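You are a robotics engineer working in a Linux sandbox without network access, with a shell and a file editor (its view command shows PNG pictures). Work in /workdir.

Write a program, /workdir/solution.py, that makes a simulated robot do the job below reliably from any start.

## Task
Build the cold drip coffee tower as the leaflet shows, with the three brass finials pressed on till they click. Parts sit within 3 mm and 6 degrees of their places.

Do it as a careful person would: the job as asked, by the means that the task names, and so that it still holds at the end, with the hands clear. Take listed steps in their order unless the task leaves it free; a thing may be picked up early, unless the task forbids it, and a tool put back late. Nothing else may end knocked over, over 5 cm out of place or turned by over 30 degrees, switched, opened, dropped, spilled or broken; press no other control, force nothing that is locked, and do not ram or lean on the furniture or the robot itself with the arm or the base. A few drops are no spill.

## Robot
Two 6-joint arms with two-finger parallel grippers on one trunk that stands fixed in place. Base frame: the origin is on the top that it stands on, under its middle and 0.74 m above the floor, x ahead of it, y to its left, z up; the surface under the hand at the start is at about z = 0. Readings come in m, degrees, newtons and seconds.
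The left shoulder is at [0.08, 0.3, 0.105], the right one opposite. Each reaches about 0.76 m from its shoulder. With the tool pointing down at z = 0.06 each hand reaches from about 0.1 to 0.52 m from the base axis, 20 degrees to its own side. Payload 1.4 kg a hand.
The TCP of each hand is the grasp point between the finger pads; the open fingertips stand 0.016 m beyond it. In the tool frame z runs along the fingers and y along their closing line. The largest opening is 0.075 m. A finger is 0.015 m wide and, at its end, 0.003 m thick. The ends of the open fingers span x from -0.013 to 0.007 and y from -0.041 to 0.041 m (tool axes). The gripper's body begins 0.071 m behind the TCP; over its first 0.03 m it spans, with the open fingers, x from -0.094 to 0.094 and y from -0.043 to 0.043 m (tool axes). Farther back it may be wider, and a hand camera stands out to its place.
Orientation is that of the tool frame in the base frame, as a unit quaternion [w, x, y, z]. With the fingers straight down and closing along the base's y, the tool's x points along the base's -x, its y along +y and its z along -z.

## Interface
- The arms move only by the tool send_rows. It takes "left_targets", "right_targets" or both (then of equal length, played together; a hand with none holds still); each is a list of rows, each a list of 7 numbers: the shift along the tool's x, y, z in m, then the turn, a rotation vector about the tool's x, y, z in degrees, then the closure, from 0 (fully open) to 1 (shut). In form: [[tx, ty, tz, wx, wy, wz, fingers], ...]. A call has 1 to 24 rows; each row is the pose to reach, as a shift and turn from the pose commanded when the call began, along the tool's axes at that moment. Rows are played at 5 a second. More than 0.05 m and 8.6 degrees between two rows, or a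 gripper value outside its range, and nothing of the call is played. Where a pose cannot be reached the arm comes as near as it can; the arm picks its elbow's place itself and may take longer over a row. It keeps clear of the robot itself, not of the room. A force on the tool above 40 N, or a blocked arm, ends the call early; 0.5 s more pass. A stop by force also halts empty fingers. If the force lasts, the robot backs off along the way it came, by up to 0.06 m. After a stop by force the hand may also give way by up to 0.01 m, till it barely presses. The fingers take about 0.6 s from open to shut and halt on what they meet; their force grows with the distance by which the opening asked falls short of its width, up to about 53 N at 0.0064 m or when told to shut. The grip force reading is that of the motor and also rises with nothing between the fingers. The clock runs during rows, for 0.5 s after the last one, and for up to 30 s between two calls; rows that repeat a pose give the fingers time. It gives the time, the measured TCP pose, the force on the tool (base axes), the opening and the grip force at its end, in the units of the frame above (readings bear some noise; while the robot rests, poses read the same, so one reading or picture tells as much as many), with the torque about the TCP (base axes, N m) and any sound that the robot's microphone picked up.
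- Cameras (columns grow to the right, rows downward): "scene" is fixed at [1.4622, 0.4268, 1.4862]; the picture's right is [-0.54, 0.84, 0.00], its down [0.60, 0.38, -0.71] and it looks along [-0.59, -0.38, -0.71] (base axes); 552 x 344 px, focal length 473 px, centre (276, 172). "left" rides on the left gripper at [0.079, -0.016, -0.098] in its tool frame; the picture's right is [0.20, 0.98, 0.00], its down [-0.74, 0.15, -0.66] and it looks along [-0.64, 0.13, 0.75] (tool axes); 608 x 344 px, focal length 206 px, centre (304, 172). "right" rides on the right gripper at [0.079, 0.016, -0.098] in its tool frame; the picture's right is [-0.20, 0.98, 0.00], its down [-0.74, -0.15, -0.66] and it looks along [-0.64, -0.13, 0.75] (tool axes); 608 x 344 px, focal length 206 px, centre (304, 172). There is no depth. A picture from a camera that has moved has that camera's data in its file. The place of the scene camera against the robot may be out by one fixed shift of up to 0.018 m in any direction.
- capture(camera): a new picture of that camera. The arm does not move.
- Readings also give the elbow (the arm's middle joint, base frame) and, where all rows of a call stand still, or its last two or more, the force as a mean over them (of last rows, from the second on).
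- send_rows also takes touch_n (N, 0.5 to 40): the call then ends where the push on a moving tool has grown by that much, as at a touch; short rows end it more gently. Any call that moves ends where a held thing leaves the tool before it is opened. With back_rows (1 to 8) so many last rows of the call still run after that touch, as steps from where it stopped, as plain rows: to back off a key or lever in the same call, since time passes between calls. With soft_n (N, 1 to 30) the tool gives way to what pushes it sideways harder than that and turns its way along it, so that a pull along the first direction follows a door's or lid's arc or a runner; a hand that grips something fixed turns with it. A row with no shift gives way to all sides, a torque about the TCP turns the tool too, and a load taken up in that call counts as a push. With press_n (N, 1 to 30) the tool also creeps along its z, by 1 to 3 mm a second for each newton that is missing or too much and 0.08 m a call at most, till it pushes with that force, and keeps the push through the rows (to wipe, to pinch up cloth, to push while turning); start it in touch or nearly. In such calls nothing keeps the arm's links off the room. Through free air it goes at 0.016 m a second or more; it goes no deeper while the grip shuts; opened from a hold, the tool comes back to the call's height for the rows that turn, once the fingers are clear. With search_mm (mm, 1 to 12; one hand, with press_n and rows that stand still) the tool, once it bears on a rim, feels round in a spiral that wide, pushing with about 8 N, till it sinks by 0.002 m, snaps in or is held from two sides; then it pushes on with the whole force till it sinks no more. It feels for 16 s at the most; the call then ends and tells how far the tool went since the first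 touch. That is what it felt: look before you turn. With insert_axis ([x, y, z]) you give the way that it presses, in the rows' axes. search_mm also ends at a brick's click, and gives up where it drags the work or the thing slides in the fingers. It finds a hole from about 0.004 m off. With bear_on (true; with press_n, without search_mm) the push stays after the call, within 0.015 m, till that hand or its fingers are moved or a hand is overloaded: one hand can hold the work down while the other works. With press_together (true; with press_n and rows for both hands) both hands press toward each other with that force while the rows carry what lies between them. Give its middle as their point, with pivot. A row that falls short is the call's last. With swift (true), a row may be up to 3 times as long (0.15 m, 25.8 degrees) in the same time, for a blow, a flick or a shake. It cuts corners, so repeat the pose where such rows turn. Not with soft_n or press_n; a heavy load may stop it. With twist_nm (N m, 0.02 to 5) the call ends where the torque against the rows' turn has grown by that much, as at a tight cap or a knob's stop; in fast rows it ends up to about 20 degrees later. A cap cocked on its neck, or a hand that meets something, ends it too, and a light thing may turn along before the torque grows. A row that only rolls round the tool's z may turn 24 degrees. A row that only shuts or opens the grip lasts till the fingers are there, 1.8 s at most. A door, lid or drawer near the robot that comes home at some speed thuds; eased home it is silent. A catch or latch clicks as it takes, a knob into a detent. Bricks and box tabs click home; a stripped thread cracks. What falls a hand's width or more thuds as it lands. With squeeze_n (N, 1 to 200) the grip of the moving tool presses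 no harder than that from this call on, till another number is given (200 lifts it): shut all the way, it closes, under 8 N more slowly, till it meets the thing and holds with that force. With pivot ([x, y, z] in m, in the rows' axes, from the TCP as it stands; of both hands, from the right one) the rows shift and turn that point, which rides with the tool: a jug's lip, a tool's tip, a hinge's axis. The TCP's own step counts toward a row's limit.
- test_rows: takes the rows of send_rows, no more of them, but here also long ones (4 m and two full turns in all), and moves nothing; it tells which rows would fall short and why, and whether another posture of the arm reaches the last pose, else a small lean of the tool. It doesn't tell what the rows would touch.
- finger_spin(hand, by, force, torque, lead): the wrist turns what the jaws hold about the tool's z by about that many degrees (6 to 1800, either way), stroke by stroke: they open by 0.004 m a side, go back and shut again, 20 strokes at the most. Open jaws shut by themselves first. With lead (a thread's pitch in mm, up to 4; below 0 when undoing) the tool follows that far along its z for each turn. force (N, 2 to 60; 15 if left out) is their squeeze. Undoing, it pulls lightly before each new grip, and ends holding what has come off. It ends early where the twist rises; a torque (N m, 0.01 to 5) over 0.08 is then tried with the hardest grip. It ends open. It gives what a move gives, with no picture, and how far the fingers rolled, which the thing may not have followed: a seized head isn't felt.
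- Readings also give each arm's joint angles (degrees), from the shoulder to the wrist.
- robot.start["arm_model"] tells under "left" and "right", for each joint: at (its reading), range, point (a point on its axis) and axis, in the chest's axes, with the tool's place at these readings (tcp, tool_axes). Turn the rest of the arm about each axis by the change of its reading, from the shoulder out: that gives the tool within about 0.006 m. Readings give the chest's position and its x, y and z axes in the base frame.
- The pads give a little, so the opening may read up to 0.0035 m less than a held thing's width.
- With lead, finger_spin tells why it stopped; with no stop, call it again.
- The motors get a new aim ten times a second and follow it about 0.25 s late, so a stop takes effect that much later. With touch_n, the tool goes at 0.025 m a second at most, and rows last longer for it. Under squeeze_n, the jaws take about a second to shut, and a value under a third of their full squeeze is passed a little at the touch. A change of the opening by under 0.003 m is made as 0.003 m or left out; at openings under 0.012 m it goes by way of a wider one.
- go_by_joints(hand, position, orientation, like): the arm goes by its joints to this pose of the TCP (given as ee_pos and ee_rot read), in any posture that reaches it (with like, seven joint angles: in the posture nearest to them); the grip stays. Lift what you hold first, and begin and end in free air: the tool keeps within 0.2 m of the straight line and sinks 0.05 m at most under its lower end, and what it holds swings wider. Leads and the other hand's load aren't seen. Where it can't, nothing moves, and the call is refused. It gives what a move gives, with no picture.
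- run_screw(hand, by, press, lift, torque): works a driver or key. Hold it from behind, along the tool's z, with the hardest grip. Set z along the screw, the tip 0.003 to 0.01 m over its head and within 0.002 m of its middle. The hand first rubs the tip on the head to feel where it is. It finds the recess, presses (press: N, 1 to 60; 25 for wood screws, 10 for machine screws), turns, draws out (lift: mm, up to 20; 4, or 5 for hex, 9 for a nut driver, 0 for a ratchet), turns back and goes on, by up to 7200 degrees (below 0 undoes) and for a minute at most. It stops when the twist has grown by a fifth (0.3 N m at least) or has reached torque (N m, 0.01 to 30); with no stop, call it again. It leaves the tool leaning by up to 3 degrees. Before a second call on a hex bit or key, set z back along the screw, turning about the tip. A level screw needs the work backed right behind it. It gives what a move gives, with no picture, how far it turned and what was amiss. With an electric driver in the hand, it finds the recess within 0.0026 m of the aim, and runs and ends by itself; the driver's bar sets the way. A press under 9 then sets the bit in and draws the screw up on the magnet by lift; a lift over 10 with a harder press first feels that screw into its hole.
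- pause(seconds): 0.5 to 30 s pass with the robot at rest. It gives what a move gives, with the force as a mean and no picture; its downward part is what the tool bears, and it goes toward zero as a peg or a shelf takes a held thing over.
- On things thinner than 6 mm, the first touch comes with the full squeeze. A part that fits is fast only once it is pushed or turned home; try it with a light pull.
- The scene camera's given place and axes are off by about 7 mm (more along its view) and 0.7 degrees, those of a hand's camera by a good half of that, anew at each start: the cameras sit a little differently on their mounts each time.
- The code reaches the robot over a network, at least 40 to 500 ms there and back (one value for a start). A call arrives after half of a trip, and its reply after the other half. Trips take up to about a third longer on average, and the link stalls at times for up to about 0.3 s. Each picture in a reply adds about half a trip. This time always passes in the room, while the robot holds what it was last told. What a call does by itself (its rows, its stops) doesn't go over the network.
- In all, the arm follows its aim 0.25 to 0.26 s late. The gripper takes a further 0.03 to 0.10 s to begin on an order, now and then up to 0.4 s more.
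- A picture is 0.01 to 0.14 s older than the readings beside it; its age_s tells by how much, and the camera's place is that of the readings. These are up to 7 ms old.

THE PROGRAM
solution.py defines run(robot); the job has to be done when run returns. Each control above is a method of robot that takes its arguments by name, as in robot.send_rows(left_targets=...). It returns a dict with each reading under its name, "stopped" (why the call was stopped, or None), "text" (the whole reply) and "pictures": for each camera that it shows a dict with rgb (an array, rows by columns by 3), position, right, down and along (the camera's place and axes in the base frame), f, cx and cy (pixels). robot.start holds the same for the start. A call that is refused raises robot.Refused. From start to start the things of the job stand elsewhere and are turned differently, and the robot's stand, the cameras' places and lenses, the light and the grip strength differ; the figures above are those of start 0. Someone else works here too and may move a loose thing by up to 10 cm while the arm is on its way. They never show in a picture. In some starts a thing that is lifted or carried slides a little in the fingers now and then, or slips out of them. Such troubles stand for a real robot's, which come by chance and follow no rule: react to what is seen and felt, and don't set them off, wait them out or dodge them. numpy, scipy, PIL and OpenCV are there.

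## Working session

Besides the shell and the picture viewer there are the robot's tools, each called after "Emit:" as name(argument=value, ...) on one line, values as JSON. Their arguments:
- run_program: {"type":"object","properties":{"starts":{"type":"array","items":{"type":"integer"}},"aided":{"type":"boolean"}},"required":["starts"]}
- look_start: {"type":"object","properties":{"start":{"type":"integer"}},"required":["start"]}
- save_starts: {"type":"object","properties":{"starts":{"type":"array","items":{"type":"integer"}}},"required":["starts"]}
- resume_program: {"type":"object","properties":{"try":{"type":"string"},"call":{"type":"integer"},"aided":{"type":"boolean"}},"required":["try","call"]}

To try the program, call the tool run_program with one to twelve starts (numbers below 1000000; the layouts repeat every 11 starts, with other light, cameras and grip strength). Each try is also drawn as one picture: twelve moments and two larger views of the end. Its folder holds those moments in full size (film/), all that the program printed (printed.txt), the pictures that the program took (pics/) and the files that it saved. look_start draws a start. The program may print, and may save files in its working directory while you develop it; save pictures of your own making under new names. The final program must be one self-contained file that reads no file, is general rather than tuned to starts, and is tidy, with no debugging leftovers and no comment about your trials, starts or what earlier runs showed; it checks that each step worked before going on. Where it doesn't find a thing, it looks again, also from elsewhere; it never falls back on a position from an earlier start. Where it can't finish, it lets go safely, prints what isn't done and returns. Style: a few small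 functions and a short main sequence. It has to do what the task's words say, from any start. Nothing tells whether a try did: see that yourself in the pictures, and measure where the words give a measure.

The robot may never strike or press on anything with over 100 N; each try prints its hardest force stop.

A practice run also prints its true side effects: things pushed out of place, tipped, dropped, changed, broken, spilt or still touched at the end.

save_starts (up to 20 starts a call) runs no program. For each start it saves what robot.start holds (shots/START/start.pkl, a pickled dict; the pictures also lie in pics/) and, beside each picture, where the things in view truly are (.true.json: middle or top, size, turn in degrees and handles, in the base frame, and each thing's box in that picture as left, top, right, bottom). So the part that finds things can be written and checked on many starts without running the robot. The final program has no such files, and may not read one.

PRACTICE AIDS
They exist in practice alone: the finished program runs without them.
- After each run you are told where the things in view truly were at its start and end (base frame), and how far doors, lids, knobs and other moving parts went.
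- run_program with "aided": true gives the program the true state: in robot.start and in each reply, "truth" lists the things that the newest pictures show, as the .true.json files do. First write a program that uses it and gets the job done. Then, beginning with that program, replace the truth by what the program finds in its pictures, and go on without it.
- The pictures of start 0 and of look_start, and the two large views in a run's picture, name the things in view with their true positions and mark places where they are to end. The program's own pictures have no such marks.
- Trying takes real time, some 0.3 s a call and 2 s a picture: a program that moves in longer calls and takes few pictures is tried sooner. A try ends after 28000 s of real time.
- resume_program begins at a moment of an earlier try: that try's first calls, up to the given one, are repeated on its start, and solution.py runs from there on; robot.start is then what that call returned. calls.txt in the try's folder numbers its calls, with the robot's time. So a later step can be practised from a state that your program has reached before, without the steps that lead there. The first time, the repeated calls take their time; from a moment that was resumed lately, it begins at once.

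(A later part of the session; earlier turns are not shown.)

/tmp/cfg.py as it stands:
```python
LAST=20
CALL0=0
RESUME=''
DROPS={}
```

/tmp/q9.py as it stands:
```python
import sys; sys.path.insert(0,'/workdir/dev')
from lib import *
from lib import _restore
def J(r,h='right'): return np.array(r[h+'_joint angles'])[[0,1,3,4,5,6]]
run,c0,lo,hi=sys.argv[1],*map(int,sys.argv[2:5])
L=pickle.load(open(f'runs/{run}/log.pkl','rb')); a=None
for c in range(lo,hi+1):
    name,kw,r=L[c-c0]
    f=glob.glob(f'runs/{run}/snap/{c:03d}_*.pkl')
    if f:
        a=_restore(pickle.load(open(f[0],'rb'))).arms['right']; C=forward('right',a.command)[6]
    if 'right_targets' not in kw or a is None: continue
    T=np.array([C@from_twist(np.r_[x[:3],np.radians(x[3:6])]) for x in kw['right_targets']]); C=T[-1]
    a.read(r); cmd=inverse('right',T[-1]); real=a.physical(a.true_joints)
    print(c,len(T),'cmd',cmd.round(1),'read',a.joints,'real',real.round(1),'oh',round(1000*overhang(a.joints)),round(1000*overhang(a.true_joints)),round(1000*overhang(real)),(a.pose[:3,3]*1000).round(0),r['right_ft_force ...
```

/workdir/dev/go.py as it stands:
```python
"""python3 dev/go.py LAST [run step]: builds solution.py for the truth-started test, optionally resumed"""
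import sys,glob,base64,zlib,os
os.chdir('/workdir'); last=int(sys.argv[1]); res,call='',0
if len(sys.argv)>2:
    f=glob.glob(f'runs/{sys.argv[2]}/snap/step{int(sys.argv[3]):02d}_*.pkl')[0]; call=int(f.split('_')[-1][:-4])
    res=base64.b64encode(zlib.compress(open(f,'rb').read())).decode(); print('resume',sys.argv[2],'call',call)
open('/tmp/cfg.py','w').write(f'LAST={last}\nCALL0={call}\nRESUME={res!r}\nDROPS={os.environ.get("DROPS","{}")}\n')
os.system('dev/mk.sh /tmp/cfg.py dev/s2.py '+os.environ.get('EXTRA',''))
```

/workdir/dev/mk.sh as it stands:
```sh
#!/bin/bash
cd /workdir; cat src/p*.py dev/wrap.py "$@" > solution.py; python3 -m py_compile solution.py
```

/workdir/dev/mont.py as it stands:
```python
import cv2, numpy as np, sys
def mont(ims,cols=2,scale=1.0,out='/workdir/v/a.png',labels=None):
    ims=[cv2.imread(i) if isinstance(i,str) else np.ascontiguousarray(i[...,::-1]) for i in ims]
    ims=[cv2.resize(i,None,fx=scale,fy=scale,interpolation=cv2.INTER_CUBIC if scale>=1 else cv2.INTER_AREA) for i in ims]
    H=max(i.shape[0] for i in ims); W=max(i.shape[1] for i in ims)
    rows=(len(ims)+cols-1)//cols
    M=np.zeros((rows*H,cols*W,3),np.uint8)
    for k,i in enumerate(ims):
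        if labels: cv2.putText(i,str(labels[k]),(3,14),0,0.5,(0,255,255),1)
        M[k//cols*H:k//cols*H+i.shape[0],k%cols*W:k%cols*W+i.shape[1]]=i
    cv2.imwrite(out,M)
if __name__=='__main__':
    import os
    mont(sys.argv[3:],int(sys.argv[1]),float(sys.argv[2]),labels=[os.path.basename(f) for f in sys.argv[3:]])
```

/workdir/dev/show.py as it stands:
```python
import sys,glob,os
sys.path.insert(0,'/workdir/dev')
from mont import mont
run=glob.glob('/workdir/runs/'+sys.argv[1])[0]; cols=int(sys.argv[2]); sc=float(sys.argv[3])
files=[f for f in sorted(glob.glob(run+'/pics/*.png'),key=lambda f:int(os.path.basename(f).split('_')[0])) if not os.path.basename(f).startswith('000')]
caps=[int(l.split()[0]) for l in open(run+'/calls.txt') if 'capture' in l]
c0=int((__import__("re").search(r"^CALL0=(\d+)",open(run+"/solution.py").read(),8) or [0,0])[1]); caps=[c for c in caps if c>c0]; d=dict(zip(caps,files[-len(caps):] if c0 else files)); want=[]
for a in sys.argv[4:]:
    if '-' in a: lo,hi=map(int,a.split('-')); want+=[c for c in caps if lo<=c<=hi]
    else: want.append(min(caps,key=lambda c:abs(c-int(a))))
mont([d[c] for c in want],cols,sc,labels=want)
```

```bash
cd /workdir; python3 dev/show.py 074_start210 2 1.1 788 790 801 803; cp v/a.png v/b.png; python3 dev/show.py 074_start199 2 1.1 870 873 889 890; python3 -c "
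import cv2,numpy as np
cv2.imwrite('/workdir/v/a.png',np.vstack([cv2.imread('/workdir/v/b.png'),cv2.imread('/workdir/v/a.png')]))"; OMP_NUM_THREADS=1 python3 /tmp/q9.py 073_start166 0 784 795;  OMP_NUM_THREADS=1 python3 /tmp/q9.py 073_start188 0 785 793; OMP_NUM_THREADS=1 python3 /tmp/q9.py 072_start166 0 782 791; grep -h "blocked" runs/0[67]*/printed.txt
```

```text
785 3 cmd [-91.6 -13.3 152.1 -50.1  81.3  -3.7] read [-91.1 -14.  152.2 -49.6  82.   -3.6] real [-83.  -10.7 153.5 -45.4  89.8  -1.3] oh 238 234 240 [ 108. -697.  131.] [1.0, 1.3, -1.3] 
787 2 cmd [-92.  -11.2 154.2 -53.9  80.8  -4. ] read [-92.  -11.7 154.1 -53.4  80.6  -3.6] real [-83.8  -8.4 155.5 -49.2  88.5  -1.3] oh 237 233 238 [ 106. -694.  117.] [0.0, 0.3, 1.8] 
788 1 cmd [-91.2 -11.7 154.5 -53.9  81.8  -4.3] read [-91.5 -12.  154.3 -53.2  81.6  -4. ] real [-83.3  -8.6 155.6 -49.   89.5  -1.7] oh 236 232 237 [ 107. -693.  116.] [-0.9, -0.9, -1.0] 
789 2 cmd [-91.2 -11.7 154.5 -53.9  81.8  -4.3] read [-91.3 -12.  154.3 -53.2  81.8  -4.3] real [-83.1  -8.6 155.6 -49.   89.7  -1.9] oh 236 232 238 [ 107. -693.  116.] [-0.1, 0.4, -0.5] 
790 4 cmd [-92.7 -11.1 156.3 -57.8  80.1  -2.5] read [-92.6 -11.6 155.9 -57.   80.4  -2.8] real [-84.2  -8.3 157.3 -52.9  88.5  -0.7] oh 233 228 233 [ 103. -691.  118.] [-0.1, -0.7, 0.3] 
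791 1 cmd [-92.8 -11.1 156.6 -57.9  79.9  -2.4] read [-92.5 -11.6 156.3 -57.7  80.4  -2.8] real [-84.1  -8.2 157.7 -53.6  88.5  -0.7] oh 231 227 232 [ 104. -691.  118.] [0.7, 0.0, 1.1] 
792 1 cmd [-92.9 -11.2 156.  -57.1  79.7  -2.3] read [-92.6 -11.5 156.3 -57.8  80.4  -2.8] real [-84.2  -8.1 157.7 -53.7  88.5  -0.7] oh 232 227 232 [ 104. -691.  117.] [0.6, 1.7, 1.4] 
793 9 cmd [-92.9 -18.5 151.  -44.7  79.8  -2.3] read [-92.7 -18.4 151.4 -44.   80.1  -2.6] real [-84.3 -15.5 153.1 -39.8  88.2  -0.2] oh 231 227 232 [ 104. -689.  142.] [0.0, 0.5, -1.1] 
794 6 cmd [-92.9 -21.5 147.7 -38.4  79.8  -2.3] read [-92.6 -21.3 148.  -37.6  80.2  -2.6] real [-84.3 -18.6 149.9 -33.2  88.2  -0.2] oh 230 227 233 [ 104. -689.  162.] [0.1, 0.5, -2.0] 
786 4 cmd [-90.6 -14.9 153.2 -49.1  83.   -3.8] read [-90.6 -15.4 153.1 -48.6  83.2  -4. ] real [-81.1 -11.7 154.  -44.7  92.1  -1.7] oh 233 230 237 [ 114. -692.  131.] [-0.3, 0.1, 1.4] 
788 2 cmd [-90.7 -11.9 155.3 -54.1  82.8  -3.9] read [-90.7 -12.7 155.3 -53.5  83.   -4.1] real [-81.1  -8.8 156.1 -49.7  92.   -1.8] oh 232 229 236 [ 114. -691.  117.] [0.0, 0.1, 1.3] 
789 2 cmd [-90.7 -11.9 155.3 -54.1  82.8  -3.9] read [-90.6 -12.7 155.3 -53.5  83.1  -4.1] real [-81.   -8.7 156.  -49.7  92.1  -1.7] oh 232 229 236 [ 114. -691.  117.] [0.5, 0.6, 1.3] 
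790 4 cmd [-92.3 -11.6 156.8 -57.4  80.9  -1.8] read [-92.2 -12.4 156.4 -56.1  81.2  -2.2] real [-82.5  -8.6 157.3 -52.3  90.4  -0.1] oh 230 227 233 [ 110. -690.  117.] [-0.3, -1.0, 0.2] 
791 9 cmd [-92.3 -19.  151.3 -44.9  80.9  -1.8] read [-92.5 -18.8 151.5 -44.1  80.8  -1.9] real [-82.8 -15.5 152.8 -40.1  89.9   0.3] oh 230 227 233 [ 110. -690.  147.] [0.2, 0.5, -1.3] 
792 6 cmd [-92.3 -21.9 147.9 -38.6  80.9  -1.8] read [-92.4 -21.7 148.1 -37.9  80.8  -1.9] real [-82.7 -18.7 149.5 -33.8  89.9   0.3] oh 229 227 233 [ 110. -690.  167.] [-0.2, 1.8, -1.6] 
783 2 cmd [-90.5 -20.9 155.5 -49.3  84.2  -2.8] read [-90.5 -20.6 155.3 -49.2  84.2  -3. ] real [-81.  -19.5 158.1 -43.4  93.8  -0.7] oh 217 212 213 [ 107. -671.  145.] [-0.8, -0.3, 1.9] 
784 3 cmd [-90.6 -15.6 158.5 -57.9  83.7  -2.7] read [-90.5 -16.  158.2 -57.   83.7  -3. ] real [-81.  -14.7 160.9 -51.4  93.3  -0.7] oh 219 213 213 [ 109. -672.  126.] [-0.1, 0.1, 1.3] 
786 2 cmd [-90.3 -11.6 160.2 -63.6  84.1  -3.4] read [-90.5 -11.8 160.3 -63.4  83.7  -3.4] real [-81.1 -10.3 162.5 -58.   93.2  -1.3] oh 219 213 214 [ 108. -674.  115.] [0.2, 0.5, 1.5] 
787 2 cmd [-90.3 -11.6 160.2 -63.6  84.1  -3.4] read [-90.4 -11.8 160.3 -63.5  83.9  -3.4] real [-81.  -10.3 162.5 -58.1  93.4  -1.3] oh 219 213 214 [ 108. -674.  115.] [-0.8, -0.5, 1.0] 
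788 4 cmd [-91.5 -10.9 161.4 -66.6  82.8  -2. ] read [-91.2 -11.3 161.3 -65.9  83.3  -2.4] real [-81.7  -9.8 163.5 -60.5  93.   -0.5] oh 216 211 211 [ 105. -672.  115.] [0.4, -0.2, 1.4] 
789 9 cmd [-91.4 -20.4 156.2 -52.3  82.9  -2. ] read [-91.7 -19.8 156.5 -51.8  82.6  -2.1] real [-82.2 -18.8 159.  -46.1  92.2  -0. ] oh 216 211 212 [ 104. -672.  144.] [0.7, 0.1, -1.5] 
790 6 cmd [-91.4 -24.2 153.  -45.3  82.9  -2. ] read [-91.7 -23.7 153.4 -44.8  82.6  -2.1] real [-82.2 -22.9 156.  -39.   92.2  -0. ] oh 214 210 211 [ 104. -671.  164.] [0.9, -2.5, -2.4] 
globe: stopped in row 17 (right hand): the arm was blocked; the commanded pose is now the measured one
needle: stopped in row 9 (right hand): the arm was blocked; the commanded pose is now the measured one
<run_path>.Trouble: stopped in row 6 (right hand): the arm was blocked; the commanded pose is now the measured one
fast 1161.4 [44.6, -10.5, 0.0, 60.5, 67.9, 97.3, 4.1] [0.295, -0.0937, 0.4173] None stopped in row 6 (right hand): the arm was blocked; the commanded pose is now the measured one
fast 1192.5 [45.0, -10.1, 0.0, 60.2, 68.5, 98.3, 6.5] [0.2945, -0.0926, 0.4153] None stopped in row 24 (right hand): the arm was blocked; the commanded pose is now the measured one
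fast 1158.0 [45.3, -10.5, 0.0, 60.7, 67.9, 97.8, 4.2] [0.2932, -0.0919, 0.4163] None stopped in row 6 (right hand): the arm was blocked; the commanded pose is now the measured one
needle: stopped in row 6 (right hand): the arm was blocked; the commanded pose is now the measured one
needle: stopped in row 2 (right hand): the arm was blocked; the commanded pose is now the measured one
```

View /workdir/v/a.png

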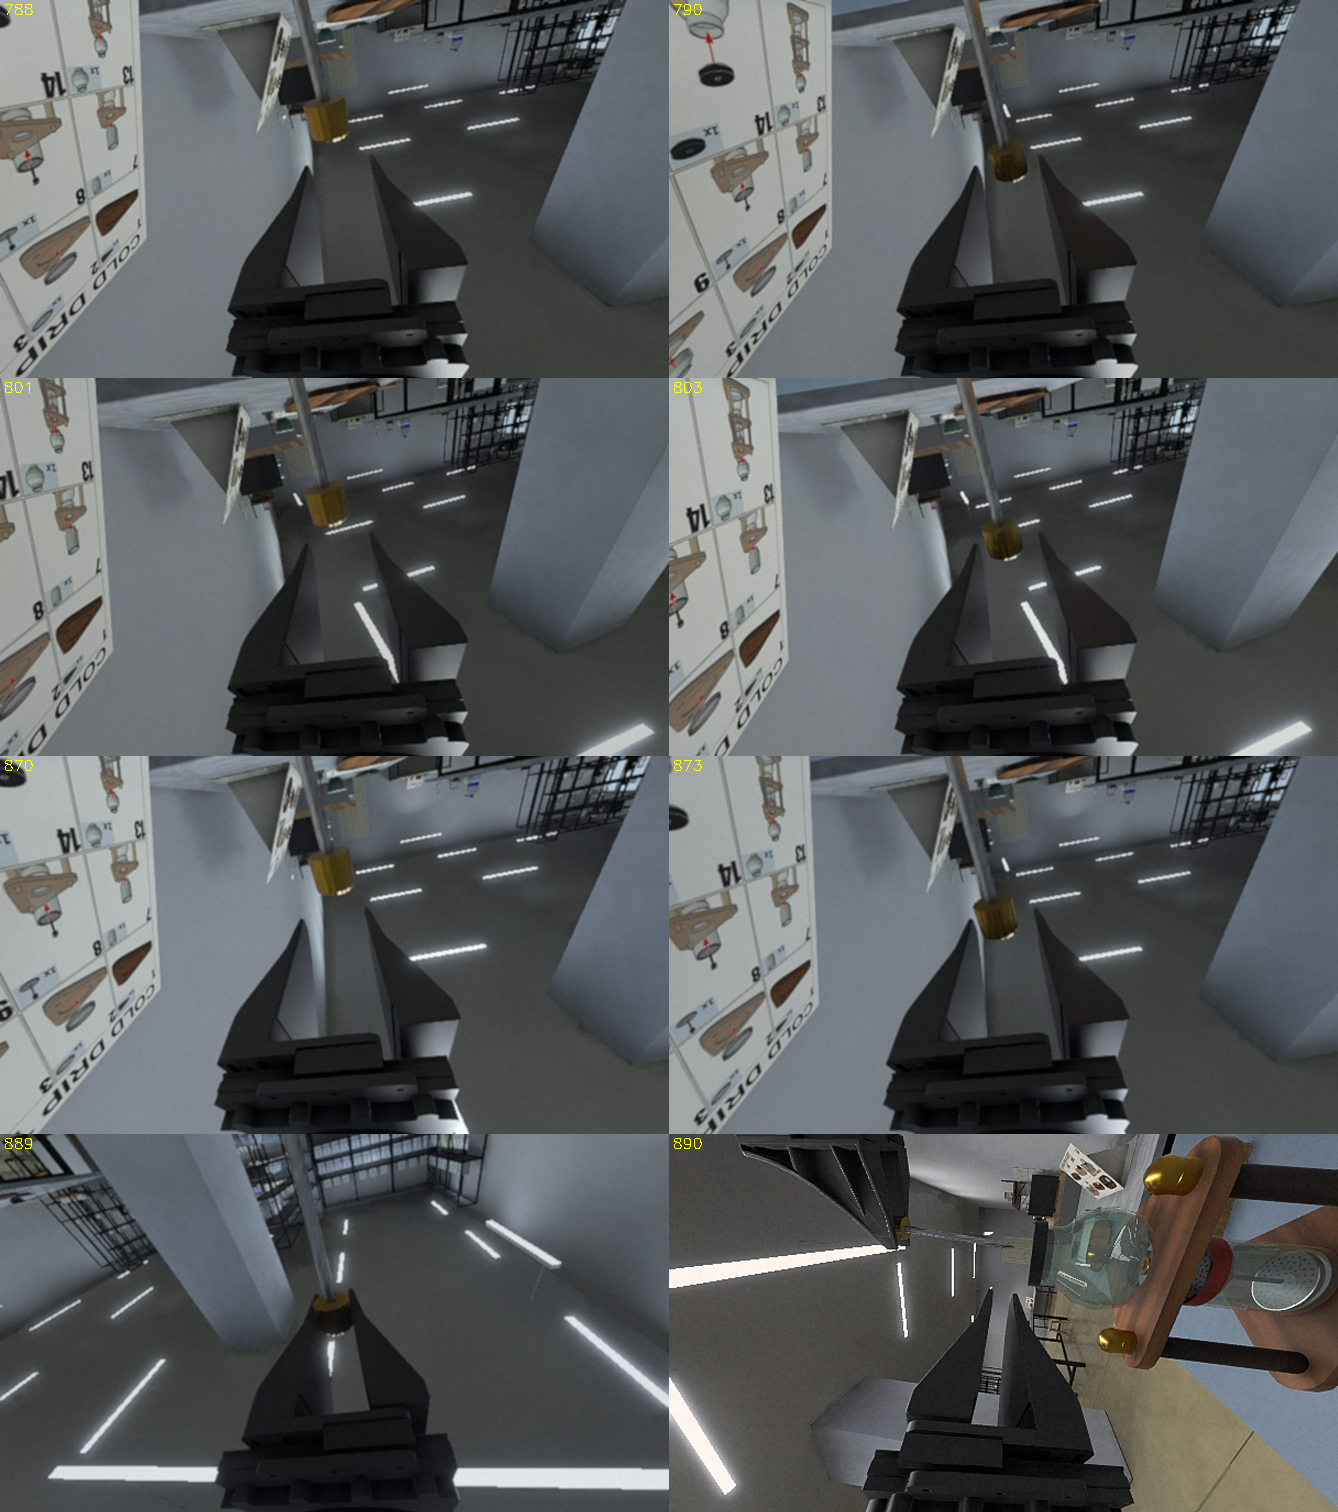

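```bash
cd /workdir; python3 dev/go.py 20
```

```text
(no output)
```

Emit:
run_program(starts=[199,210,221,232,154,156,157,158,159,161,162,163])

```text
start 199: the program ran to its end; ended at 1401 s after 902 calls; force stops 0; side effects: none; picture: runs/075_start199/film.png
truly, at the start (base frame, m): tower base middle [0.219, -0.272, 0.012], turned 81.0 degrees; drip dish middle [0.428, -0.171, 0.008], turned 99.0 degrees; small carafe middle [0.303, -0.104, 0.044], turned 74.0 degrees; white funnel middle [0.204, -0.096, 0.012], turned 115.0 degrees; pale post middle [0.241, -0.617, 0.091], turned 99.0 degrees; dark post middle [0.249, -0.667, 0.091], turned 99.0 degrees; pale post middle [0.191, -0.625, 0.091], turned 99.0 degrees; dark post middle [0.199, -0.675, 0.091], turned 99.0 degrees; pale post middle [0.142, -0.633, 0.091], turned 99.0 degrees; dark post middle [0.15, -0.683, 0.091], turned 99.0 degrees; tower shelf middle [0.403, -0.516, 0.006], turned 101.0 degrees; tower shelf middle [0.165, -0.475, 0.006], turned 93.0 degrees; coffee cylinder middle [0.436, 0.003, 0.048], turned 103.0 degrees; steel filter middle [0.335, 0.007, 0.031], turned 76.0 degrees; red spreader middle [0.189, 0.018, 0.01], turned 89.0 degrees; water globe middle [0.397, 0.11, 0.049], turned 104.0 degrees
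truly, at the end (base frame, m): tower base middle [0.257, -0.261, 0.012], turned 58.0 degrees; drip dish middle [0.272, -0.268, 0.027], turned 100.0 degrees; small carafe middle [0.271, -0.27, 0.066], turned 44.0 degrees; white funnel middle [0.271, -0.269, 0.114], turned 67.0 degrees; pale post middle [0.269, -0.337, 0.093], turned 105.0 degrees; dark post middle [0.269, -0.337, 0.23], turned -109.0 degrees; dark post middle [0.331, -0.238, 0.23], turned -122.0 degrees; pale post middle [0.33, -0.237, 0.093], turned -107.0 degrees; dark post middle [0.213, -0.233, 0.23], turned -105.0 degrees; tower shelf middle [0.285, -0.262, 0.282], turned -62.0 degrees; tower shelf middle [0.256, -0.261, 0.155], turned 58.0 degrees; coffee cylinder middle [0.271, -0.27, 0.189], turned 74.0 degrees; steel filter middle [0.272, -0.27, 0.196], turned 47.0 degrees; red spreader middle [0.27, -0.27, 0.239], turned 27.0 degrees; water globe middle [0.27, -0.27, 0.321], turned 72.0 degrees; globe lid middle [0.27, -0.271, 0.372], turned -3.0 degrees
upper shelf: the shelf has slid in the fingers
upper shelf: the shelf needs another hold
The tower is built.
cpu 186 real 1500

start 210: the program ran to its end; ended at 1607 s after 844 calls; force stops 0; side effects: none; picture: runs/075_start210/film.png
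truly, at the start (base frame, m): tower base middle [0.219, -0.272, 0.012], turned 81.0 degrees; drip dish middle [0.428, -0.171, 0.008], turned 99.0 degrees; small carafe middle [0.303, -0.104, 0.044], turned 74.0 degrees; white funnel middle [0.204, -0.096, 0.012], turned 115.0 degrees; pale post middle [0.241, -0.617, 0.091], turned 99.0 degrees; dark post middle [0.249, -0.667, 0.091], turned 99.0 degrees; pale post middle [0.191, -0.625, 0.091], turned 99.0 degrees; dark post middle [0.199, -0.675, 0.091], turned 99.0 degrees; pale post middle [0.142, -0.633, 0.091], turned 99.0 degrees; dark post middle [0.15, -0.683, 0.091], turned 99.0 degrees; tower shelf middle [0.403, -0.516, 0.006], turned 101.0 degrees; tower shelf middle [0.165, -0.475, 0.006], turned 93.0 degrees; coffee cylinder middle [0.436, 0.003, 0.048], turned 103.0 degrees; steel filter middle [0.335, 0.007, 0.031], turned 76.0 degrees; red spreader middle [0.189, 0.018, 0.01], turned 89.0 degrees; water globe middle [0.397, 0.11, 0.049], turned 104.0 degrees
truly, at the end (base frame, m): tower base middle [0.263, -0.26, 0.012], turned 57.0 degrees; drip dish middle [0.277, -0.269, 0.027], turned 83.0 degrees; small carafe middle [0.277, -0.268, 0.066], turned 41.0 degrees; pale post middle [0.337, -0.237, 0.093], turned 87.0 degrees; dark post middle [0.337, -0.237, 0.23], turned -122.0 degrees; pale post middle [0.22, -0.232, 0.093], turned 177.0 degrees; dark post middle [0.22, -0.231, 0.23], turned -105.0 degrees; tower shelf middle [0.276, -0.285, 0.282], turned 177.0 degrees; tower shelf middle [0.262, -0.26, 0.155], turned 57.0 degrees; coffee cylinder middle [0.276, -0.269, 0.189], turned 70.0 degrees; steel filter middle [0.277, -0.269, 0.196], turned -2.0 degrees; red spreader middle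 [0.276, -0.269, 0.239], turned 26.0 degrees; water globe middle [0.277, -0.269, 0.321], turned 39.0 degrees; globe lid middle [0.278, -0.269, 0.372], turned -5.0 degrees; drip needle middle [0.278, -0.269, 0.338], turned 171.0 degrees; brass finial middle [0.273, -0.336, 0.302], turned -155.0 degrees
filter: the filter is not where it was
The tower is built.
cpu 175 real 1517

start 221: the program ran to its end; ended at 1481 s after 887 calls; force stops 0; side effects: none; picture: runs/075_start221/film.png
truly, at the start (base frame, m): tower base middle [0.219, -0.272, 0.012], turned 81.0 degrees; drip dish middle [0.428, -0.171, 0.008], turned 99.0 degrees; small carafe middle [0.303, -0.104, 0.044], turned 74.0 degrees; white funnel middle [0.204, -0.096, 0.012], turned 115.0 degrees; pale post middle [0.241, -0.617, 0.091], turned 99.0 degrees; dark post middle [0.249, -0.667, 0.091], turned 99.0 degrees; pale post middle [0.191, -0.625, 0.091], turned 99.0 degrees; dark post middle [0.199, -0.675, 0.091], turned 99.0 degrees; pale post middle [0.142, -0.633, 0.091], turned 99.0 degrees; dark post middle [0.15, -0.683, 0.091], turned 99.0 degrees; tower shelf middle [0.403, -0.516, 0.006], turned 101.0 degrees; tower shelf middle [0.165, -0.475, 0.006], turned 93.0 degrees; coffee cylinder middle [0.436, 0.003, 0.048], turned 103.0 degrees; steel filter middle [0.335, 0.007, 0.031], turned 76.0 degrees; red spreader middle [0.189, 0.018, 0.01], turned 89.0 degrees; water globe middle [0.397, 0.11, 0.049], turned 104.0 degrees
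truly, at the end (base frame, m): tower base middle [0.257, -0.262, 0.012], turned 59.0 degrees; drip dish middle [0.273, -0.27, 0.027], turned 100.0 degrees; small carafe middle [0.271, -0.271, 0.066], turned 45.0 degrees; white funnel middle [0.27, -0.271, 0.114], turned 70.0 degrees; pale post middle [0.27, -0.339, 0.093], turned 92.0 degrees; dark post middle [0.27, -0.339, 0.23], turned -121.0 degrees; pale post middle [0.331, -0.238, 0.093], turned 103.0 degrees; dark post middle [0.331, -0.238, 0.23], turned -120.0 degrees; pale post middle [0.213, -0.235, 0.093], turned 178.0 degrees; dark post middle [0.213, -0.235, 0.23], turned -119.0 degrees; tower shelf middle [0.271, -0.287, 0.282], turned 179.0 degrees; tower shelf middle [0.257, -0.262, 0.155], turned 59.0 degrees; coffee cylinder middle [0.271, -0.272, 0.189], turned 61.0 degrees; steel filter middle [0.272, -0.271, 0.196], turned 47.0 degrees; red spreader middle [0.271, -0.271, 0.239], turned 27.0 degrees; water globe middle [0.271, -0.271, 0.321], turned 77.0 degrees
coffee cylinder: the part has slipped out of the fingers
needle: stopped in row 9 (right hand): the arm was blocked; the commanded pose is now the measured one
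The tower is built.
cpu 190 real 1510

start 232: the program ran to its end; ended at 1406 s after 885 calls; force stops 0; side effects: none; picture: runs/075_start232/film.png
truly, at the start (base frame, m): tower base middle [0.219, -0.272, 0.012], turned 81.0 degrees; drip dish middle [0.428, -0.171, 0.008], turned 99.0 degrees; small carafe middle [0.303, -0.104, 0.044], turned 74.0 degrees; white funnel middle [0.204, -0.096, 0.012], turned 115.0 degrees; pale post middle [0.241, -0.617, 0.091], turned 99.0 degrees; dark post middle [0.249, -0.667, 0.091], turned 99.0 degrees; pale post middle [0.191, -0.625, 0.091], turned 99.0 degrees; dark post middle [0.199, -0.675, 0.091], turned 99.0 degrees; pale post middle [0.142, -0.633, 0.091], turned 99.0 degrees; dark post middle [0.15, -0.683, 0.091], turned 99.0 degrees; tower shelf middle [0.403, -0.516, 0.006], turned 101.0 degrees; tower shelf middle [0.165, -0.475, 0.006], turned 93.0 degrees; coffee cylinder middle [0.436, 0.003, 0.048], turned 103.0 degrees; red spreader middle [0.189, 0.018, 0.01], turned 89.0 degrees; water globe middle [0.397, 0.11, 0.049], turned 104.0 degrees; globe lid middle [0.193, 0.134, 0.009], turned 58.0 degrees
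truly, at the end (base frame, m): tower base middle [0.258, -0.262, 0.012], turned 58.0 degrees; drip dish middle [0.272, -0.27, 0.027], turned 85.0 degrees; small carafe middle [0.272, -0.272, 0.066], turned 73.0 degrees; white funnel middle [0.272, -0.271, 0.114], turned 69.0 degrees; pale post middle [0.269, -0.338, 0.093], turned 105.0 degrees; dark post middle [0.269, -0.338, 0.23], turned -122.0 degrees; pale post middle [0.215, -0.234, 0.093], turned 162.0 degrees; dark post middle [0.332, -0.239, 0.23], turned -123.0 degrees; pale post middle [0.333, -0.239, 0.093], turned -108.0 degrees; dark post middle [0.215, -0.233, 0.23], turned -106.0 degrees; tower shelf middle [0.258, -0.261, 0.282], turned 58.0 degrees; tower shelf middle [0.258, -0.262, 0.155], turned 57.0 degrees; coffee cylinder middle [0.272, -0.271, 0.189], turned 73.0 degrees; steel filter middle [0.272, -0.271, 0.196], turned 43.0 degrees; red spreader middle [0.273, -0.271, 0.239], turned 23.0 degrees; water globe middle [0.272, -0.27, 0.321], turned 57.0 degrees
carafe: the carafe is not where it was
needle: stopped in row 9 (right hand): the arm was blocked; the commanded pose is now the measured one
The tower is built.
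cpu 197 real 1507

start 154: the program ran to its end; ended at 1623 s after 772 calls; force stops 0; side effects: none; picture: runs/075_start154/film.png
truly, at the start (base frame, m): tower base middle [0.26, -0.222, 0.012], turned 88.0 degrees; drip dish middle [0.482, -0.194, 0.008], turned 124.0 degrees; small carafe middle [0.336, -0.058, 0.044], turned 60.0 degrees; white funnel middle [0.221, -0.066, 0.012], turned 111.0 degrees; pale post middle [0.345, -0.621, 0.091], turned 77.0 degrees; dark post middle [0.334, -0.67, 0.091], turned 77.0 degrees; pale post middle [0.297, -0.61, 0.091], turned 77.0 degrees; dark post middle [0.285, -0.659, 0.091], turned 77.0 degrees; pale post middle [0.248, -0.599, 0.091], turned 77.0 degrees; dark post middle [0.237, -0.647, 0.091], turned 77.0 degrees; tower shelf middle [0.448, -0.403, 0.006], turned 79.0 degrees; tower shelf middle [0.228, -0.442, 0.006], turned 87.0 degrees; coffee cylinder middle [0.463, -0.049, 0.048], turned 75.0 degrees; steel filter middle [0.334, 0.062, 0.031], turned 105.0 degrees; red spreader middle [0.189, 0.04, 0.01], turned 107.0 degrees; water globe middle [0.433, 0.149, 0.049], turned 73.0 degrees
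truly, at the end (base frame, m): tower base middle [0.261, -0.217, 0.012], turned 69.0 degrees; drip dish middle [0.277, -0.223, 0.027], turned 117.0 degrees; small carafe middle [0.275, -0.224, 0.066], turned 40.0 degrees; pale post middle [0.286, -0.291, 0.093], turned 114.0 degrees; dark post middle [0.213, -0.198, 0.23], turned -172.0 degrees; pale post middle [0.213, -0.199, 0.093], turned 174.0 degrees; dark post middle [0.329, -0.182, 0.23], turned 131.0 degrees; pale post middle [0.329, -0.181, 0.093], turned 113.0 degrees; dark post middle [0.286, -0.291, 0.23], turned 99.0 degrees; tower shelf middle [0.26, -0.218, 0.282], turned 68.0 degrees; tower shelf middle [0.278, -0.24, 0.155], turned -172.0 degrees; coffee cylinder middle [0.276, -0.224, 0.189], turned 84.0 degrees; steel filter middle [0.277, -0.224, 0.196], turned 67.0 degrees; water globe middle [0.275, -0.224, 0.321], turned 98.0 degrees; globe lid middle [0.274, -0.224, 0.372], turned 68.0 degrees; drip needle middle [0.274, -0.224, 0.338], turned -170.0 degrees
The tower is built.
cpu 203 real 1566

start 156: the program ran to its end; ended at 1400 s after 807 calls; force stops 0; side effects: none; picture: runs/075_start156/film.png
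truly, at the start (base frame, m): tower base middle [0.298, -0.283, 0.012], turned 87.0 degrees; drip dish middle [0.414, -0.106, 0.008], turned 89.0 degrees; small carafe middle [0.306, -0.13, 0.044], turned 101.0 degrees; white funnel middle [0.128, -0.193, 0.012], turned 62.0 degrees; pale post middle [0.226, -0.615, 0.091], turned 105.0 degrees; dark post middle [0.239, -0.663, 0.091], turned 105.0 degrees; pale post middle [0.177, -0.628, 0.091], turned 105.0 degrees; dark post middle [0.19, -0.676, 0.091], turned 105.0 degrees; pale post middle [0.129, -0.641, 0.091], turned 105.0 degrees; dark post middle [0.142, -0.689, 0.091], turned 105.0 degrees; tower shelf middle [0.386, -0.496, 0.006], turned 87.0 degrees; tower shelf middle [0.208, -0.475, 0.006], turned 90.0 degrees; coffee cylinder middle [0.445, -0.005, 0.048], turned 103.0 degrees; steel filter middle [0.318, -0.013, 0.031], turned 68.0 degrees; red spreader middle [0.201, 0.007, 0.01], turned 98.0 degrees; water globe middle [0.405, 0.136, 0.049], turned 75.0 degrees
truly, at the end (base frame, m): tower base middle [0.298, -0.283, 0.012], turned 87.0 degrees; drip dish middle [0.314, -0.284, 0.027], turned 54.0 degrees; small carafe middle [0.316, -0.284, 0.066], turned 83.0 degrees; pale post middle [0.345, -0.345, 0.093], turned 88.0 degrees; dark post middle [0.345, -0.345, 0.23], turned -92.0 degrees; pale post middle [0.352, -0.228, 0.093], turned 115.0 degrees; dark post middle [0.352, -0.228, 0.23], turned -93.0 degrees; pale post middle [0.247, -0.281, 0.093], turned 178.0 degrees; dark post middle [0.247, -0.281, 0.23], turned -122.0 degrees; tower shelf middle [0.299, -0.284, 0.282], turned 87.0 degrees; tower shelf middle [0.298, -0.283, 0.155], turned 86.0 degrees; coffee cylinder middle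 [0.314, -0.284, 0.189], turned 70.0 degrees; steel filter middle [0.315, -0.284, 0.196], turned 21.0 degrees; water globe middle [0.316, -0.286, 0.321], turned 41.0 degrees; globe lid middle [0.316, -0.286, 0.372], turned 10.0 degrees; drip needle middle [0.316, -0.286, 0.338], turned -171.0 degrees
globe: the globe is not where it was
lid: the lid is not where it was
The tower is built.
cpu 182 real 1439

start 157: the program ran to its end; ended at 1712 s after 1149 calls; force stops 0; side effects: none; picture: runs/075_start157/film.png
truly, at the start (base frame, m): tower base middle [0.24, -0.267, 0.012], turned 101.0 degrees; drip dish middle [0.398, -0.137, 0.008], turned 84.0 degrees; pale post middle [0.359, -0.615, 0.091], turned 86.0 degrees; dark post middle [0.356, -0.664, 0.091], turned 86.0 degrees; pale post middle [0.31, -0.611, 0.091], turned 86.0 degrees; dark post middle [0.306, -0.661, 0.091], turned 86.0 degrees; pale post middle [0.26, -0.607, 0.091], turned 86.0 degrees; dark post middle [0.256, -0.657, 0.091], turned 86.0 degrees; tower shelf middle [0.411, -0.471, 0.006], turned 96.0 degrees; tower shelf middle [0.217, -0.481, 0.006], turned 90.0 degrees; coffee cylinder middle [0.391, 0.05, 0.048], turned 94.0 degrees; steel filter middle [0.298, 0.016, 0.031], turned 107.0 degrees; red spreader middle [0.146, 0.017, 0.01], turned 101.0 degrees; water globe middle [0.4, 0.15, 0.049], turned 82.0 degrees; globe lid middle [0.144, 0.107, 0.009], turned 63.0 degrees; drip needle middle [0.208, -0.655, 0.065], turned 86.0 degrees
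truly, at the end (base frame, m): tower base middle [0.284, -0.274, 0.012], turned 125.0 degrees; drip dish middle [0.298, -0.265, 0.027], turned 74.0 degrees; small carafe middle [0.297, -0.265, 0.066], turned 93.0 degrees; pale post middle [0.359, -0.293, 0.093], turned 125.0 degrees; dark post middle [0.243, -0.304, 0.23], turned 144.0 degrees; dark post middle [0.291, -0.197, 0.23], turned 116.0 degrees; pale post middle [0.242, -0.304, 0.093], turned 169.0 degrees; dark post middle [0.36, -0.293, 0.23], turned 111.0 degrees; tower shelf middle [0.285, -0.274, 0.282], turned 126.0 degrees; tower shelf middle [0.284, -0.274, 0.155], turned 126.0 degrees; coffee cylinder middle [0.297, -0.264, 0.189], turned 56.0 degrees; steel filter middle [0.297, -0.263, 0.196], turned 70.0 degrees; water globe middle [0.299, -0.265, 0.321], turned 27.0 degrees; globe lid middle [0.298, -0.265, 0.372], turned -36.0 degrees; drip needle middle [0.298, -0.265, 0.338], turned 161.0 degrees; brass finial middle [0.291, -0.197, 0.302], turned -129.0 degrees
carafe: the carafe is not where it was
finial 1: no free way for the arm
The tower is built.
cpu 270 real 1830

start 158: the program ran to its end; ended at 1508 s after 893 calls; force stops 0; side effects: none; picture: runs/075_start158/film.png
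truly, at the start (base frame, m): tower base middle [0.253, -0.288, 0.012], turned 87.0 degrees; drip dish middle [0.451, -0.189, 0.008], turned 92.0 degrees; small carafe middle [0.277, -0.106, 0.044], turned 70.0 degrees; white funnel middle [0.159, -0.109, 0.012], turned 74.0 degrees; pale post middle [0.243, -0.641, 0.091], turned 96.0 degrees; dark post middle [0.248, -0.691, 0.091], turned 96.0 degrees; pale post middle [0.193, -0.646, 0.091], turned 96.0 degrees; dark post middle [0.198, -0.696, 0.091], turned 96.0 degrees; pale post middle [0.144, -0.651, 0.091], turned 96.0 degrees; dark post middle [0.148, -0.701, 0.091], turned 96.0 degrees; tower shelf middle [0.397, -0.514, 0.006], turned 84.0 degrees; tower shelf middle [0.19, -0.507, 0.006], turned 91.0 degrees; coffee cylinder middle [0.443, -0.058, 0.048], turned 75.0 degrees; steel filter middle [0.297, 0.019, 0.031], turned 65.0 degrees; red spreader middle [0.191, 0.018, 0.01], turned 71.0 degrees; water globe middle [0.408, 0.143, 0.049], turned 69.0 degrees
truly, at the end (base frame, m): tower base middle [0.297, -0.355, 0.012], turned 89.0 degrees; drip dish middle [0.315, -0.356, 0.027], turned 61.0 degrees; small carafe middle [0.315, -0.355, 0.066], turned 14.0 degrees; pale post middle [0.347, -0.414, 0.093], turned 89.0 degrees; dark post middle [0.348, -0.414, 0.23], turned -91.0 degrees; pale post middle [0.349, -0.297, 0.093], turned 134.0 degrees; dark post middle [0.348, -0.297, 0.23], turned -165.0 degrees; pale post middle [0.246, -0.354, 0.093], turned 179.0 degrees; dark post middle [0.246, -0.354, 0.23], turned -150.0 degrees; tower shelf middle [0.297, -0.355, 0.155], turned 89.0 degrees; tower shelf middle [0.322, -0.369, 0.282], turned -150.0 degrees; coffee cylinder middle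 [0.313, -0.355, 0.189], turned 31.0 degrees; water globe middle [0.313, -0.355, 0.321], turned -10.0 degrees; globe lid middle [0.312, -0.355, 0.372], turned -17.0 degrees; drip needle middle [0.313, -0.355, 0.338], turned 164.0 degrees; brass finial middle [0.348, -0.414, 0.302], turned -162.0 degrees
drip dish: the base is not where it was
lower shelf: the part has slipped out of the fingers
upper shelf: the shelf is not where it was
upper shelf: the shelf needs another hold
The tower is built.
cpu 213 real 1525

start 159: the program ran to its end; ended at 1388 s after 854 calls; force stops 0; side effects: none; picture: runs/075_start159/film.png
truly, at the start (base frame, m): tower base middle [0.231, -0.28, 0.012], turned 100.0 degrees; drip dish middle [0.335, -0.112, 0.008], turned 84.0 degrees; white funnel middle [0.003, -0.172, 0.012], turned 61.0 degrees; pale post middle [0.164, -0.597, 0.091], turned 92.0 degrees; dark post middle [0.166, -0.647, 0.091], turned 92.0 degrees; pale post middle [0.114, -0.599, 0.091], turned 92.0 degrees; dark post middle [0.116, -0.649, 0.091], turned 92.0 degrees; pale post middle [0.064, -0.6, 0.091], turned 92.0 degrees; dark post middle [0.066, -0.65, 0.091], turned 92.0 degrees; tower shelf middle [0.299, -0.496, 0.006], turned 87.0 degrees; tower shelf middle [0.108, -0.475, 0.006], turned 90.0 degrees; coffee cylinder middle [0.314, -0.013, 0.048], turned 93.0 degrees; steel filter middle [0.21, 0.017, 0.031], turned 78.0 degrees; red spreader middle [0.1, -0.004, 0.01], turned 118.0 degrees; water globe middle [0.325, 0.098, 0.049], turned 62.0 degrees; globe lid middle [0.105, 0.079, 0.009], turned 90.0 degrees
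truly, at the end (base frame, m): tower base middle [0.277, -0.288, 0.012], turned 124.0 degrees; drip dish middle [0.291, -0.279, 0.027], turned 43.0 degrees; small carafe middle [0.29, -0.279, 0.066], turned 42.0 degrees; pale post middle [0.235, -0.317, 0.093], turned -176.0 degrees; dark post middle [0.352, -0.308, 0.23], turned -131.0 degrees; pale post middle [0.286, -0.211, 0.093], turned -130.0 degrees; dark post middle [0.286, -0.211, 0.23], turned -131.0 degrees; pale post middle [0.352, -0.308, 0.093], turned -86.0 degrees; dark post middle [0.234, -0.317, 0.23], turned -146.0 degrees; tower shelf middle [0.277, -0.288, 0.282], turned 124.0 degrees; tower shelf middle [0.277, -0.288, 0.155], turned 124.0 degrees; coffee cylinder middle [0.291, -0.279, 0.189], turned 54.0 degrees; steel filter middle [0.292, -0.279, 0.196], turned 22.0 degrees; red spreader middle [0.291, -0.28, 0.239], turned -45.0 degrees; water globe middle [0.291, -0.28, 0.321], turned 6.0 degrees; globe lid middle [0.29, -0.28, 0.372], turned -73.0 degrees
The tower is built.
cpu 181 real 1465

start 161: the program ran to its end; ended at 1332 s after 810 calls; force stops 0; side effects: none; picture: runs/075_start161/film.png
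truly, at the start (base frame, m): tower base middle [0.26, -0.216, 0.012], turned 96.0 degrees; drip dish middle [0.404, -0.051, 0.008], turned 74.0 degrees; small carafe middle [0.438, -0.177, 0.044], turned 86.0 degrees; white funnel middle [0.19, -0.057, 0.012], turned 87.0 degrees; pale post middle [0.305, -0.578, 0.091], turned 120.0 degrees; dark post middle [0.33, -0.621, 0.091], turned 120.0 degrees; pale post middle [0.262, -0.603, 0.091], turned 120.0 degrees; dark post middle [0.287, -0.646, 0.091], turned 120.0 degrees; pale post middle [0.219, -0.628, 0.091], turned 120.0 degrees; dark post middle [0.244, -0.671, 0.091], turned 120.0 degrees; tower shelf middle [0.447, -0.346, 0.006], turned 83.0 degrees; tower shelf middle [0.226, -0.43, 0.006], turned 97.0 degrees; coffee cylinder middle [0.488, 0.07, 0.048], turned 94.0 degrees; steel filter middle [0.371, 0.051, 0.031], turned 117.0 degrees; water globe middle [0.47, 0.159, 0.049], turned 88.0 degrees; globe lid middle [0.211, 0.167, 0.009], turned 93.0 degrees
truly, at the end (base frame, m): tower base middle [0.262, -0.208, 0.012], turned 71.0 degrees; drip dish middle [0.278, -0.213, 0.027], turned 27.0 degrees; small carafe middle [0.277, -0.214, 0.066], turned 78.0 degrees; pale post middle [0.214, -0.192, 0.093], turned 146.0 degrees; dark post middle [0.291, -0.28, 0.23], turned -94.0 degrees; pale post middle [0.329, -0.169, 0.093], turned 146.0 degrees; dark post middle [0.329, -0.169, 0.23], turned -106.0 degrees; pale post middle [0.291, -0.28, 0.093], turned -90.0 degrees; dark post middle [0.214, -0.191, 0.23], turned -125.0 degrees; tower shelf middle [0.262, -0.208, 0.282], turned 71.0 degrees; tower shelf middle [0.281, -0.23, 0.155], turned -169.0 degrees; coffee cylinder middle [0.277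, -0.213, 0.189], turned 76.0 degrees; steel filter middle [0.278, -0.214, 0.196], turned 101.0 degrees; red spreader middle [0.277, -0.214, 0.239], turned 25.0 degrees; water globe middle [0.278, -0.214, 0.321], turned 116.0 degrees; globe lid middle [0.278, -0.214, 0.372], turned 27.0 degrees
carafe: the carafe is not where it was
The tower is built.
cpu 199 real 1464

start 162: the program ran to its end; ended at 1219 s after 788 calls; force stops 0; side effects: none; picture: runs/075_start162/film.png
truly, at the start (base frame, m): tower base middle [0.245, -0.266, 0.012], turned 95.0 degrees; drip dish middle [0.429, -0.214, 0.008], turned 107.0 degrees; small carafe middle [0.274, -0.114, 0.044], turned 106.0 degrees; white funnel middle [0.111, -0.158, 0.012], turned 81.0 degrees; pale post middle [0.354, -0.635, 0.091], turned 78.0 degrees; dark post middle [0.344, -0.684, 0.091], turned 78.0 degrees; pale post middle [0.305, -0.625, 0.091], turned 78.0 degrees; dark post middle [0.295, -0.673, 0.091], turned 78.0 degrees; pale post middle [0.257, -0.614, 0.091], turned 78.0 degrees; dark post middle [0.246, -0.663, 0.091], turned 78.0 degrees; tower shelf middle [0.42, -0.451, 0.006], turned 91.0 degrees; tower shelf middle [0.182, -0.468, 0.006], turned 99.0 degrees; coffee cylinder middle [0.435, -0.042, 0.048], turned 94.0 degrees; steel filter middle [0.319, 0.009, 0.031], turned 86.0 degrees; red spreader middle [0.102, -0.073, 0.01], turned 100.0 degrees; water globe middle [0.373, 0.141, 0.049], turned 112.0 degrees
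truly, at the end (base frame, m): tower base middle [0.266, -0.234, 0.012], turned 70.0 degrees; drip dish middle [0.282, -0.24, 0.027], turned 121.0 degrees; small carafe middle [0.282, -0.241, 0.066], turned 73.0 degrees; pale post middle [0.294, -0.307, 0.093], turned 99.0 degrees; dark post middle [0.219, -0.217, 0.23], turned 162.0 degrees; pale post middle [0.334, -0.196, 0.093], turned 114.0 degrees; dark post middle [0.334, -0.196, 0.23], turned 131.0 degrees; pale post middle [0.218, -0.217, 0.093], turned 147.0 degrees; dark post middle [0.294, -0.306, 0.23], turned 100.0 degrees; tower shelf middle [0.266, -0.234, 0.282], turned 70.0 degrees; tower shelf middle [0.285, -0.257, 0.155], turned -170.0 degrees; coffee cylinder middle [0.282, -0.241, 0.189], turned 78.0 degrees; steel filter middle [0.283, -0.24, 0.196], turned 51.0 degrees; water globe middle [0.281, -0.24, 0.321], turned 77.0 degrees; globe lid middle [0.281, -0.24, 0.372], turned -2.0 degrees; drip needle middle [0.281, -0.24, 0.338], turned 177.0 degrees
The tower is built.
cpu 166 real 1339

start 163: the program ran to its end; ended at 1892 s after 888 calls; force stops 0; side effects: tower finial0 on the floor; picture: runs/075_start163/film.png
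truly, at the start (base frame, m): tower base middle [0.232, -0.283, 0.012], turned 93.0 degrees; drip dish middle [0.286, -0.115, 0.008], turned 79.0 degrees; small carafe middle [0.176, -0.121, 0.044], turned 112.0 degrees; white funnel middle [-0.048, -0.234, 0.012], turned 69.0 degrees; pale post middle [0.249, -0.635, 0.091], turned 100.0 degrees; dark post middle [0.257, -0.684, 0.091], turned 100.0 degrees; pale post middle [0.2, -0.643, 0.091], turned 100.0 degrees; dark post middle [0.208, -0.693, 0.091], turned 100.0 degrees; pale post middle [0.15, -0.652, 0.091], turned 100.0 degrees; dark post middle [0.159, -0.701, 0.091], turned 100.0 degrees; tower shelf middle [0.284, -0.476, 0.006], turned 93.0 degrees; tower shelf middle [0.074, -0.477, 0.006], turned 86.0 degrees; coffee cylinder middle [0.313, 0.005, 0.048], turned 85.0 degrees; steel filter middle [0.198, 0.001, 0.031], turned 101.0 degrees; red spreader middle [0.106, -0.008, 0.01], turned 100.0 degrees; water globe middle [0.316, 0.106, 0.049], turned 82.0 degrees
truly, at the end (base frame, m): tower base middle [0.268, -0.266, 0.012], turned 69.0 degrees; drip dish middle [0.283, -0.271, 0.027], turned 44.0 degrees; small carafe middle [0.283, -0.271, 0.066], turned 77.0 degrees; white funnel middle [0.283, -0.271, 0.114], turned -28.0 degrees; pale post middle [0.295, -0.339, 0.093], turned 99.0 degrees; dark post middle [0.295, -0.339, 0.23], turned -110.0 degrees; pale post middle [0.336, -0.229, 0.093], turned 114.0 degrees; dark post middle [0.337, -0.229, 0.23], turned -108.0 degrees; pale post middle [0.22, -0.247, 0.093], turned 174.0 degrees; dark post middle [0.22, -0.248, 0.23], turned -95.0 degrees; tower shelf middle [0.269, -0.266, 0.282], turned 69.0 degrees; tower shelf middle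 [0.286, -0.289, 0.155], turned -171.0 degrees; coffee cylinder middle [0.284, -0.272, 0.189], turned 49.0 degrees; steel filter middle [0.284, -0.271, 0.196], turned 50.0 degrees; red spreader middle [0.284, -0.272, 0.239], turned -57.0 degrees; water globe middle [0.316, 0.106, 0.049], turned 82.0 degrees
finial 1: the part has slipped out of the fingers
finial 1: the fingers have missed the finial
finial 1: there is no way to hold the finial
finial 1: there is no way to hold the finial
finial 1: the finial is not to be found
finial 1: there is no way to hold the finial
finial 1: the fingers have missed the finial
finial 1: there is no way to hold the finial
Not done: finial 1, finial 2, finial 3, globe, lid, needle
cpu 601 real 1979
```

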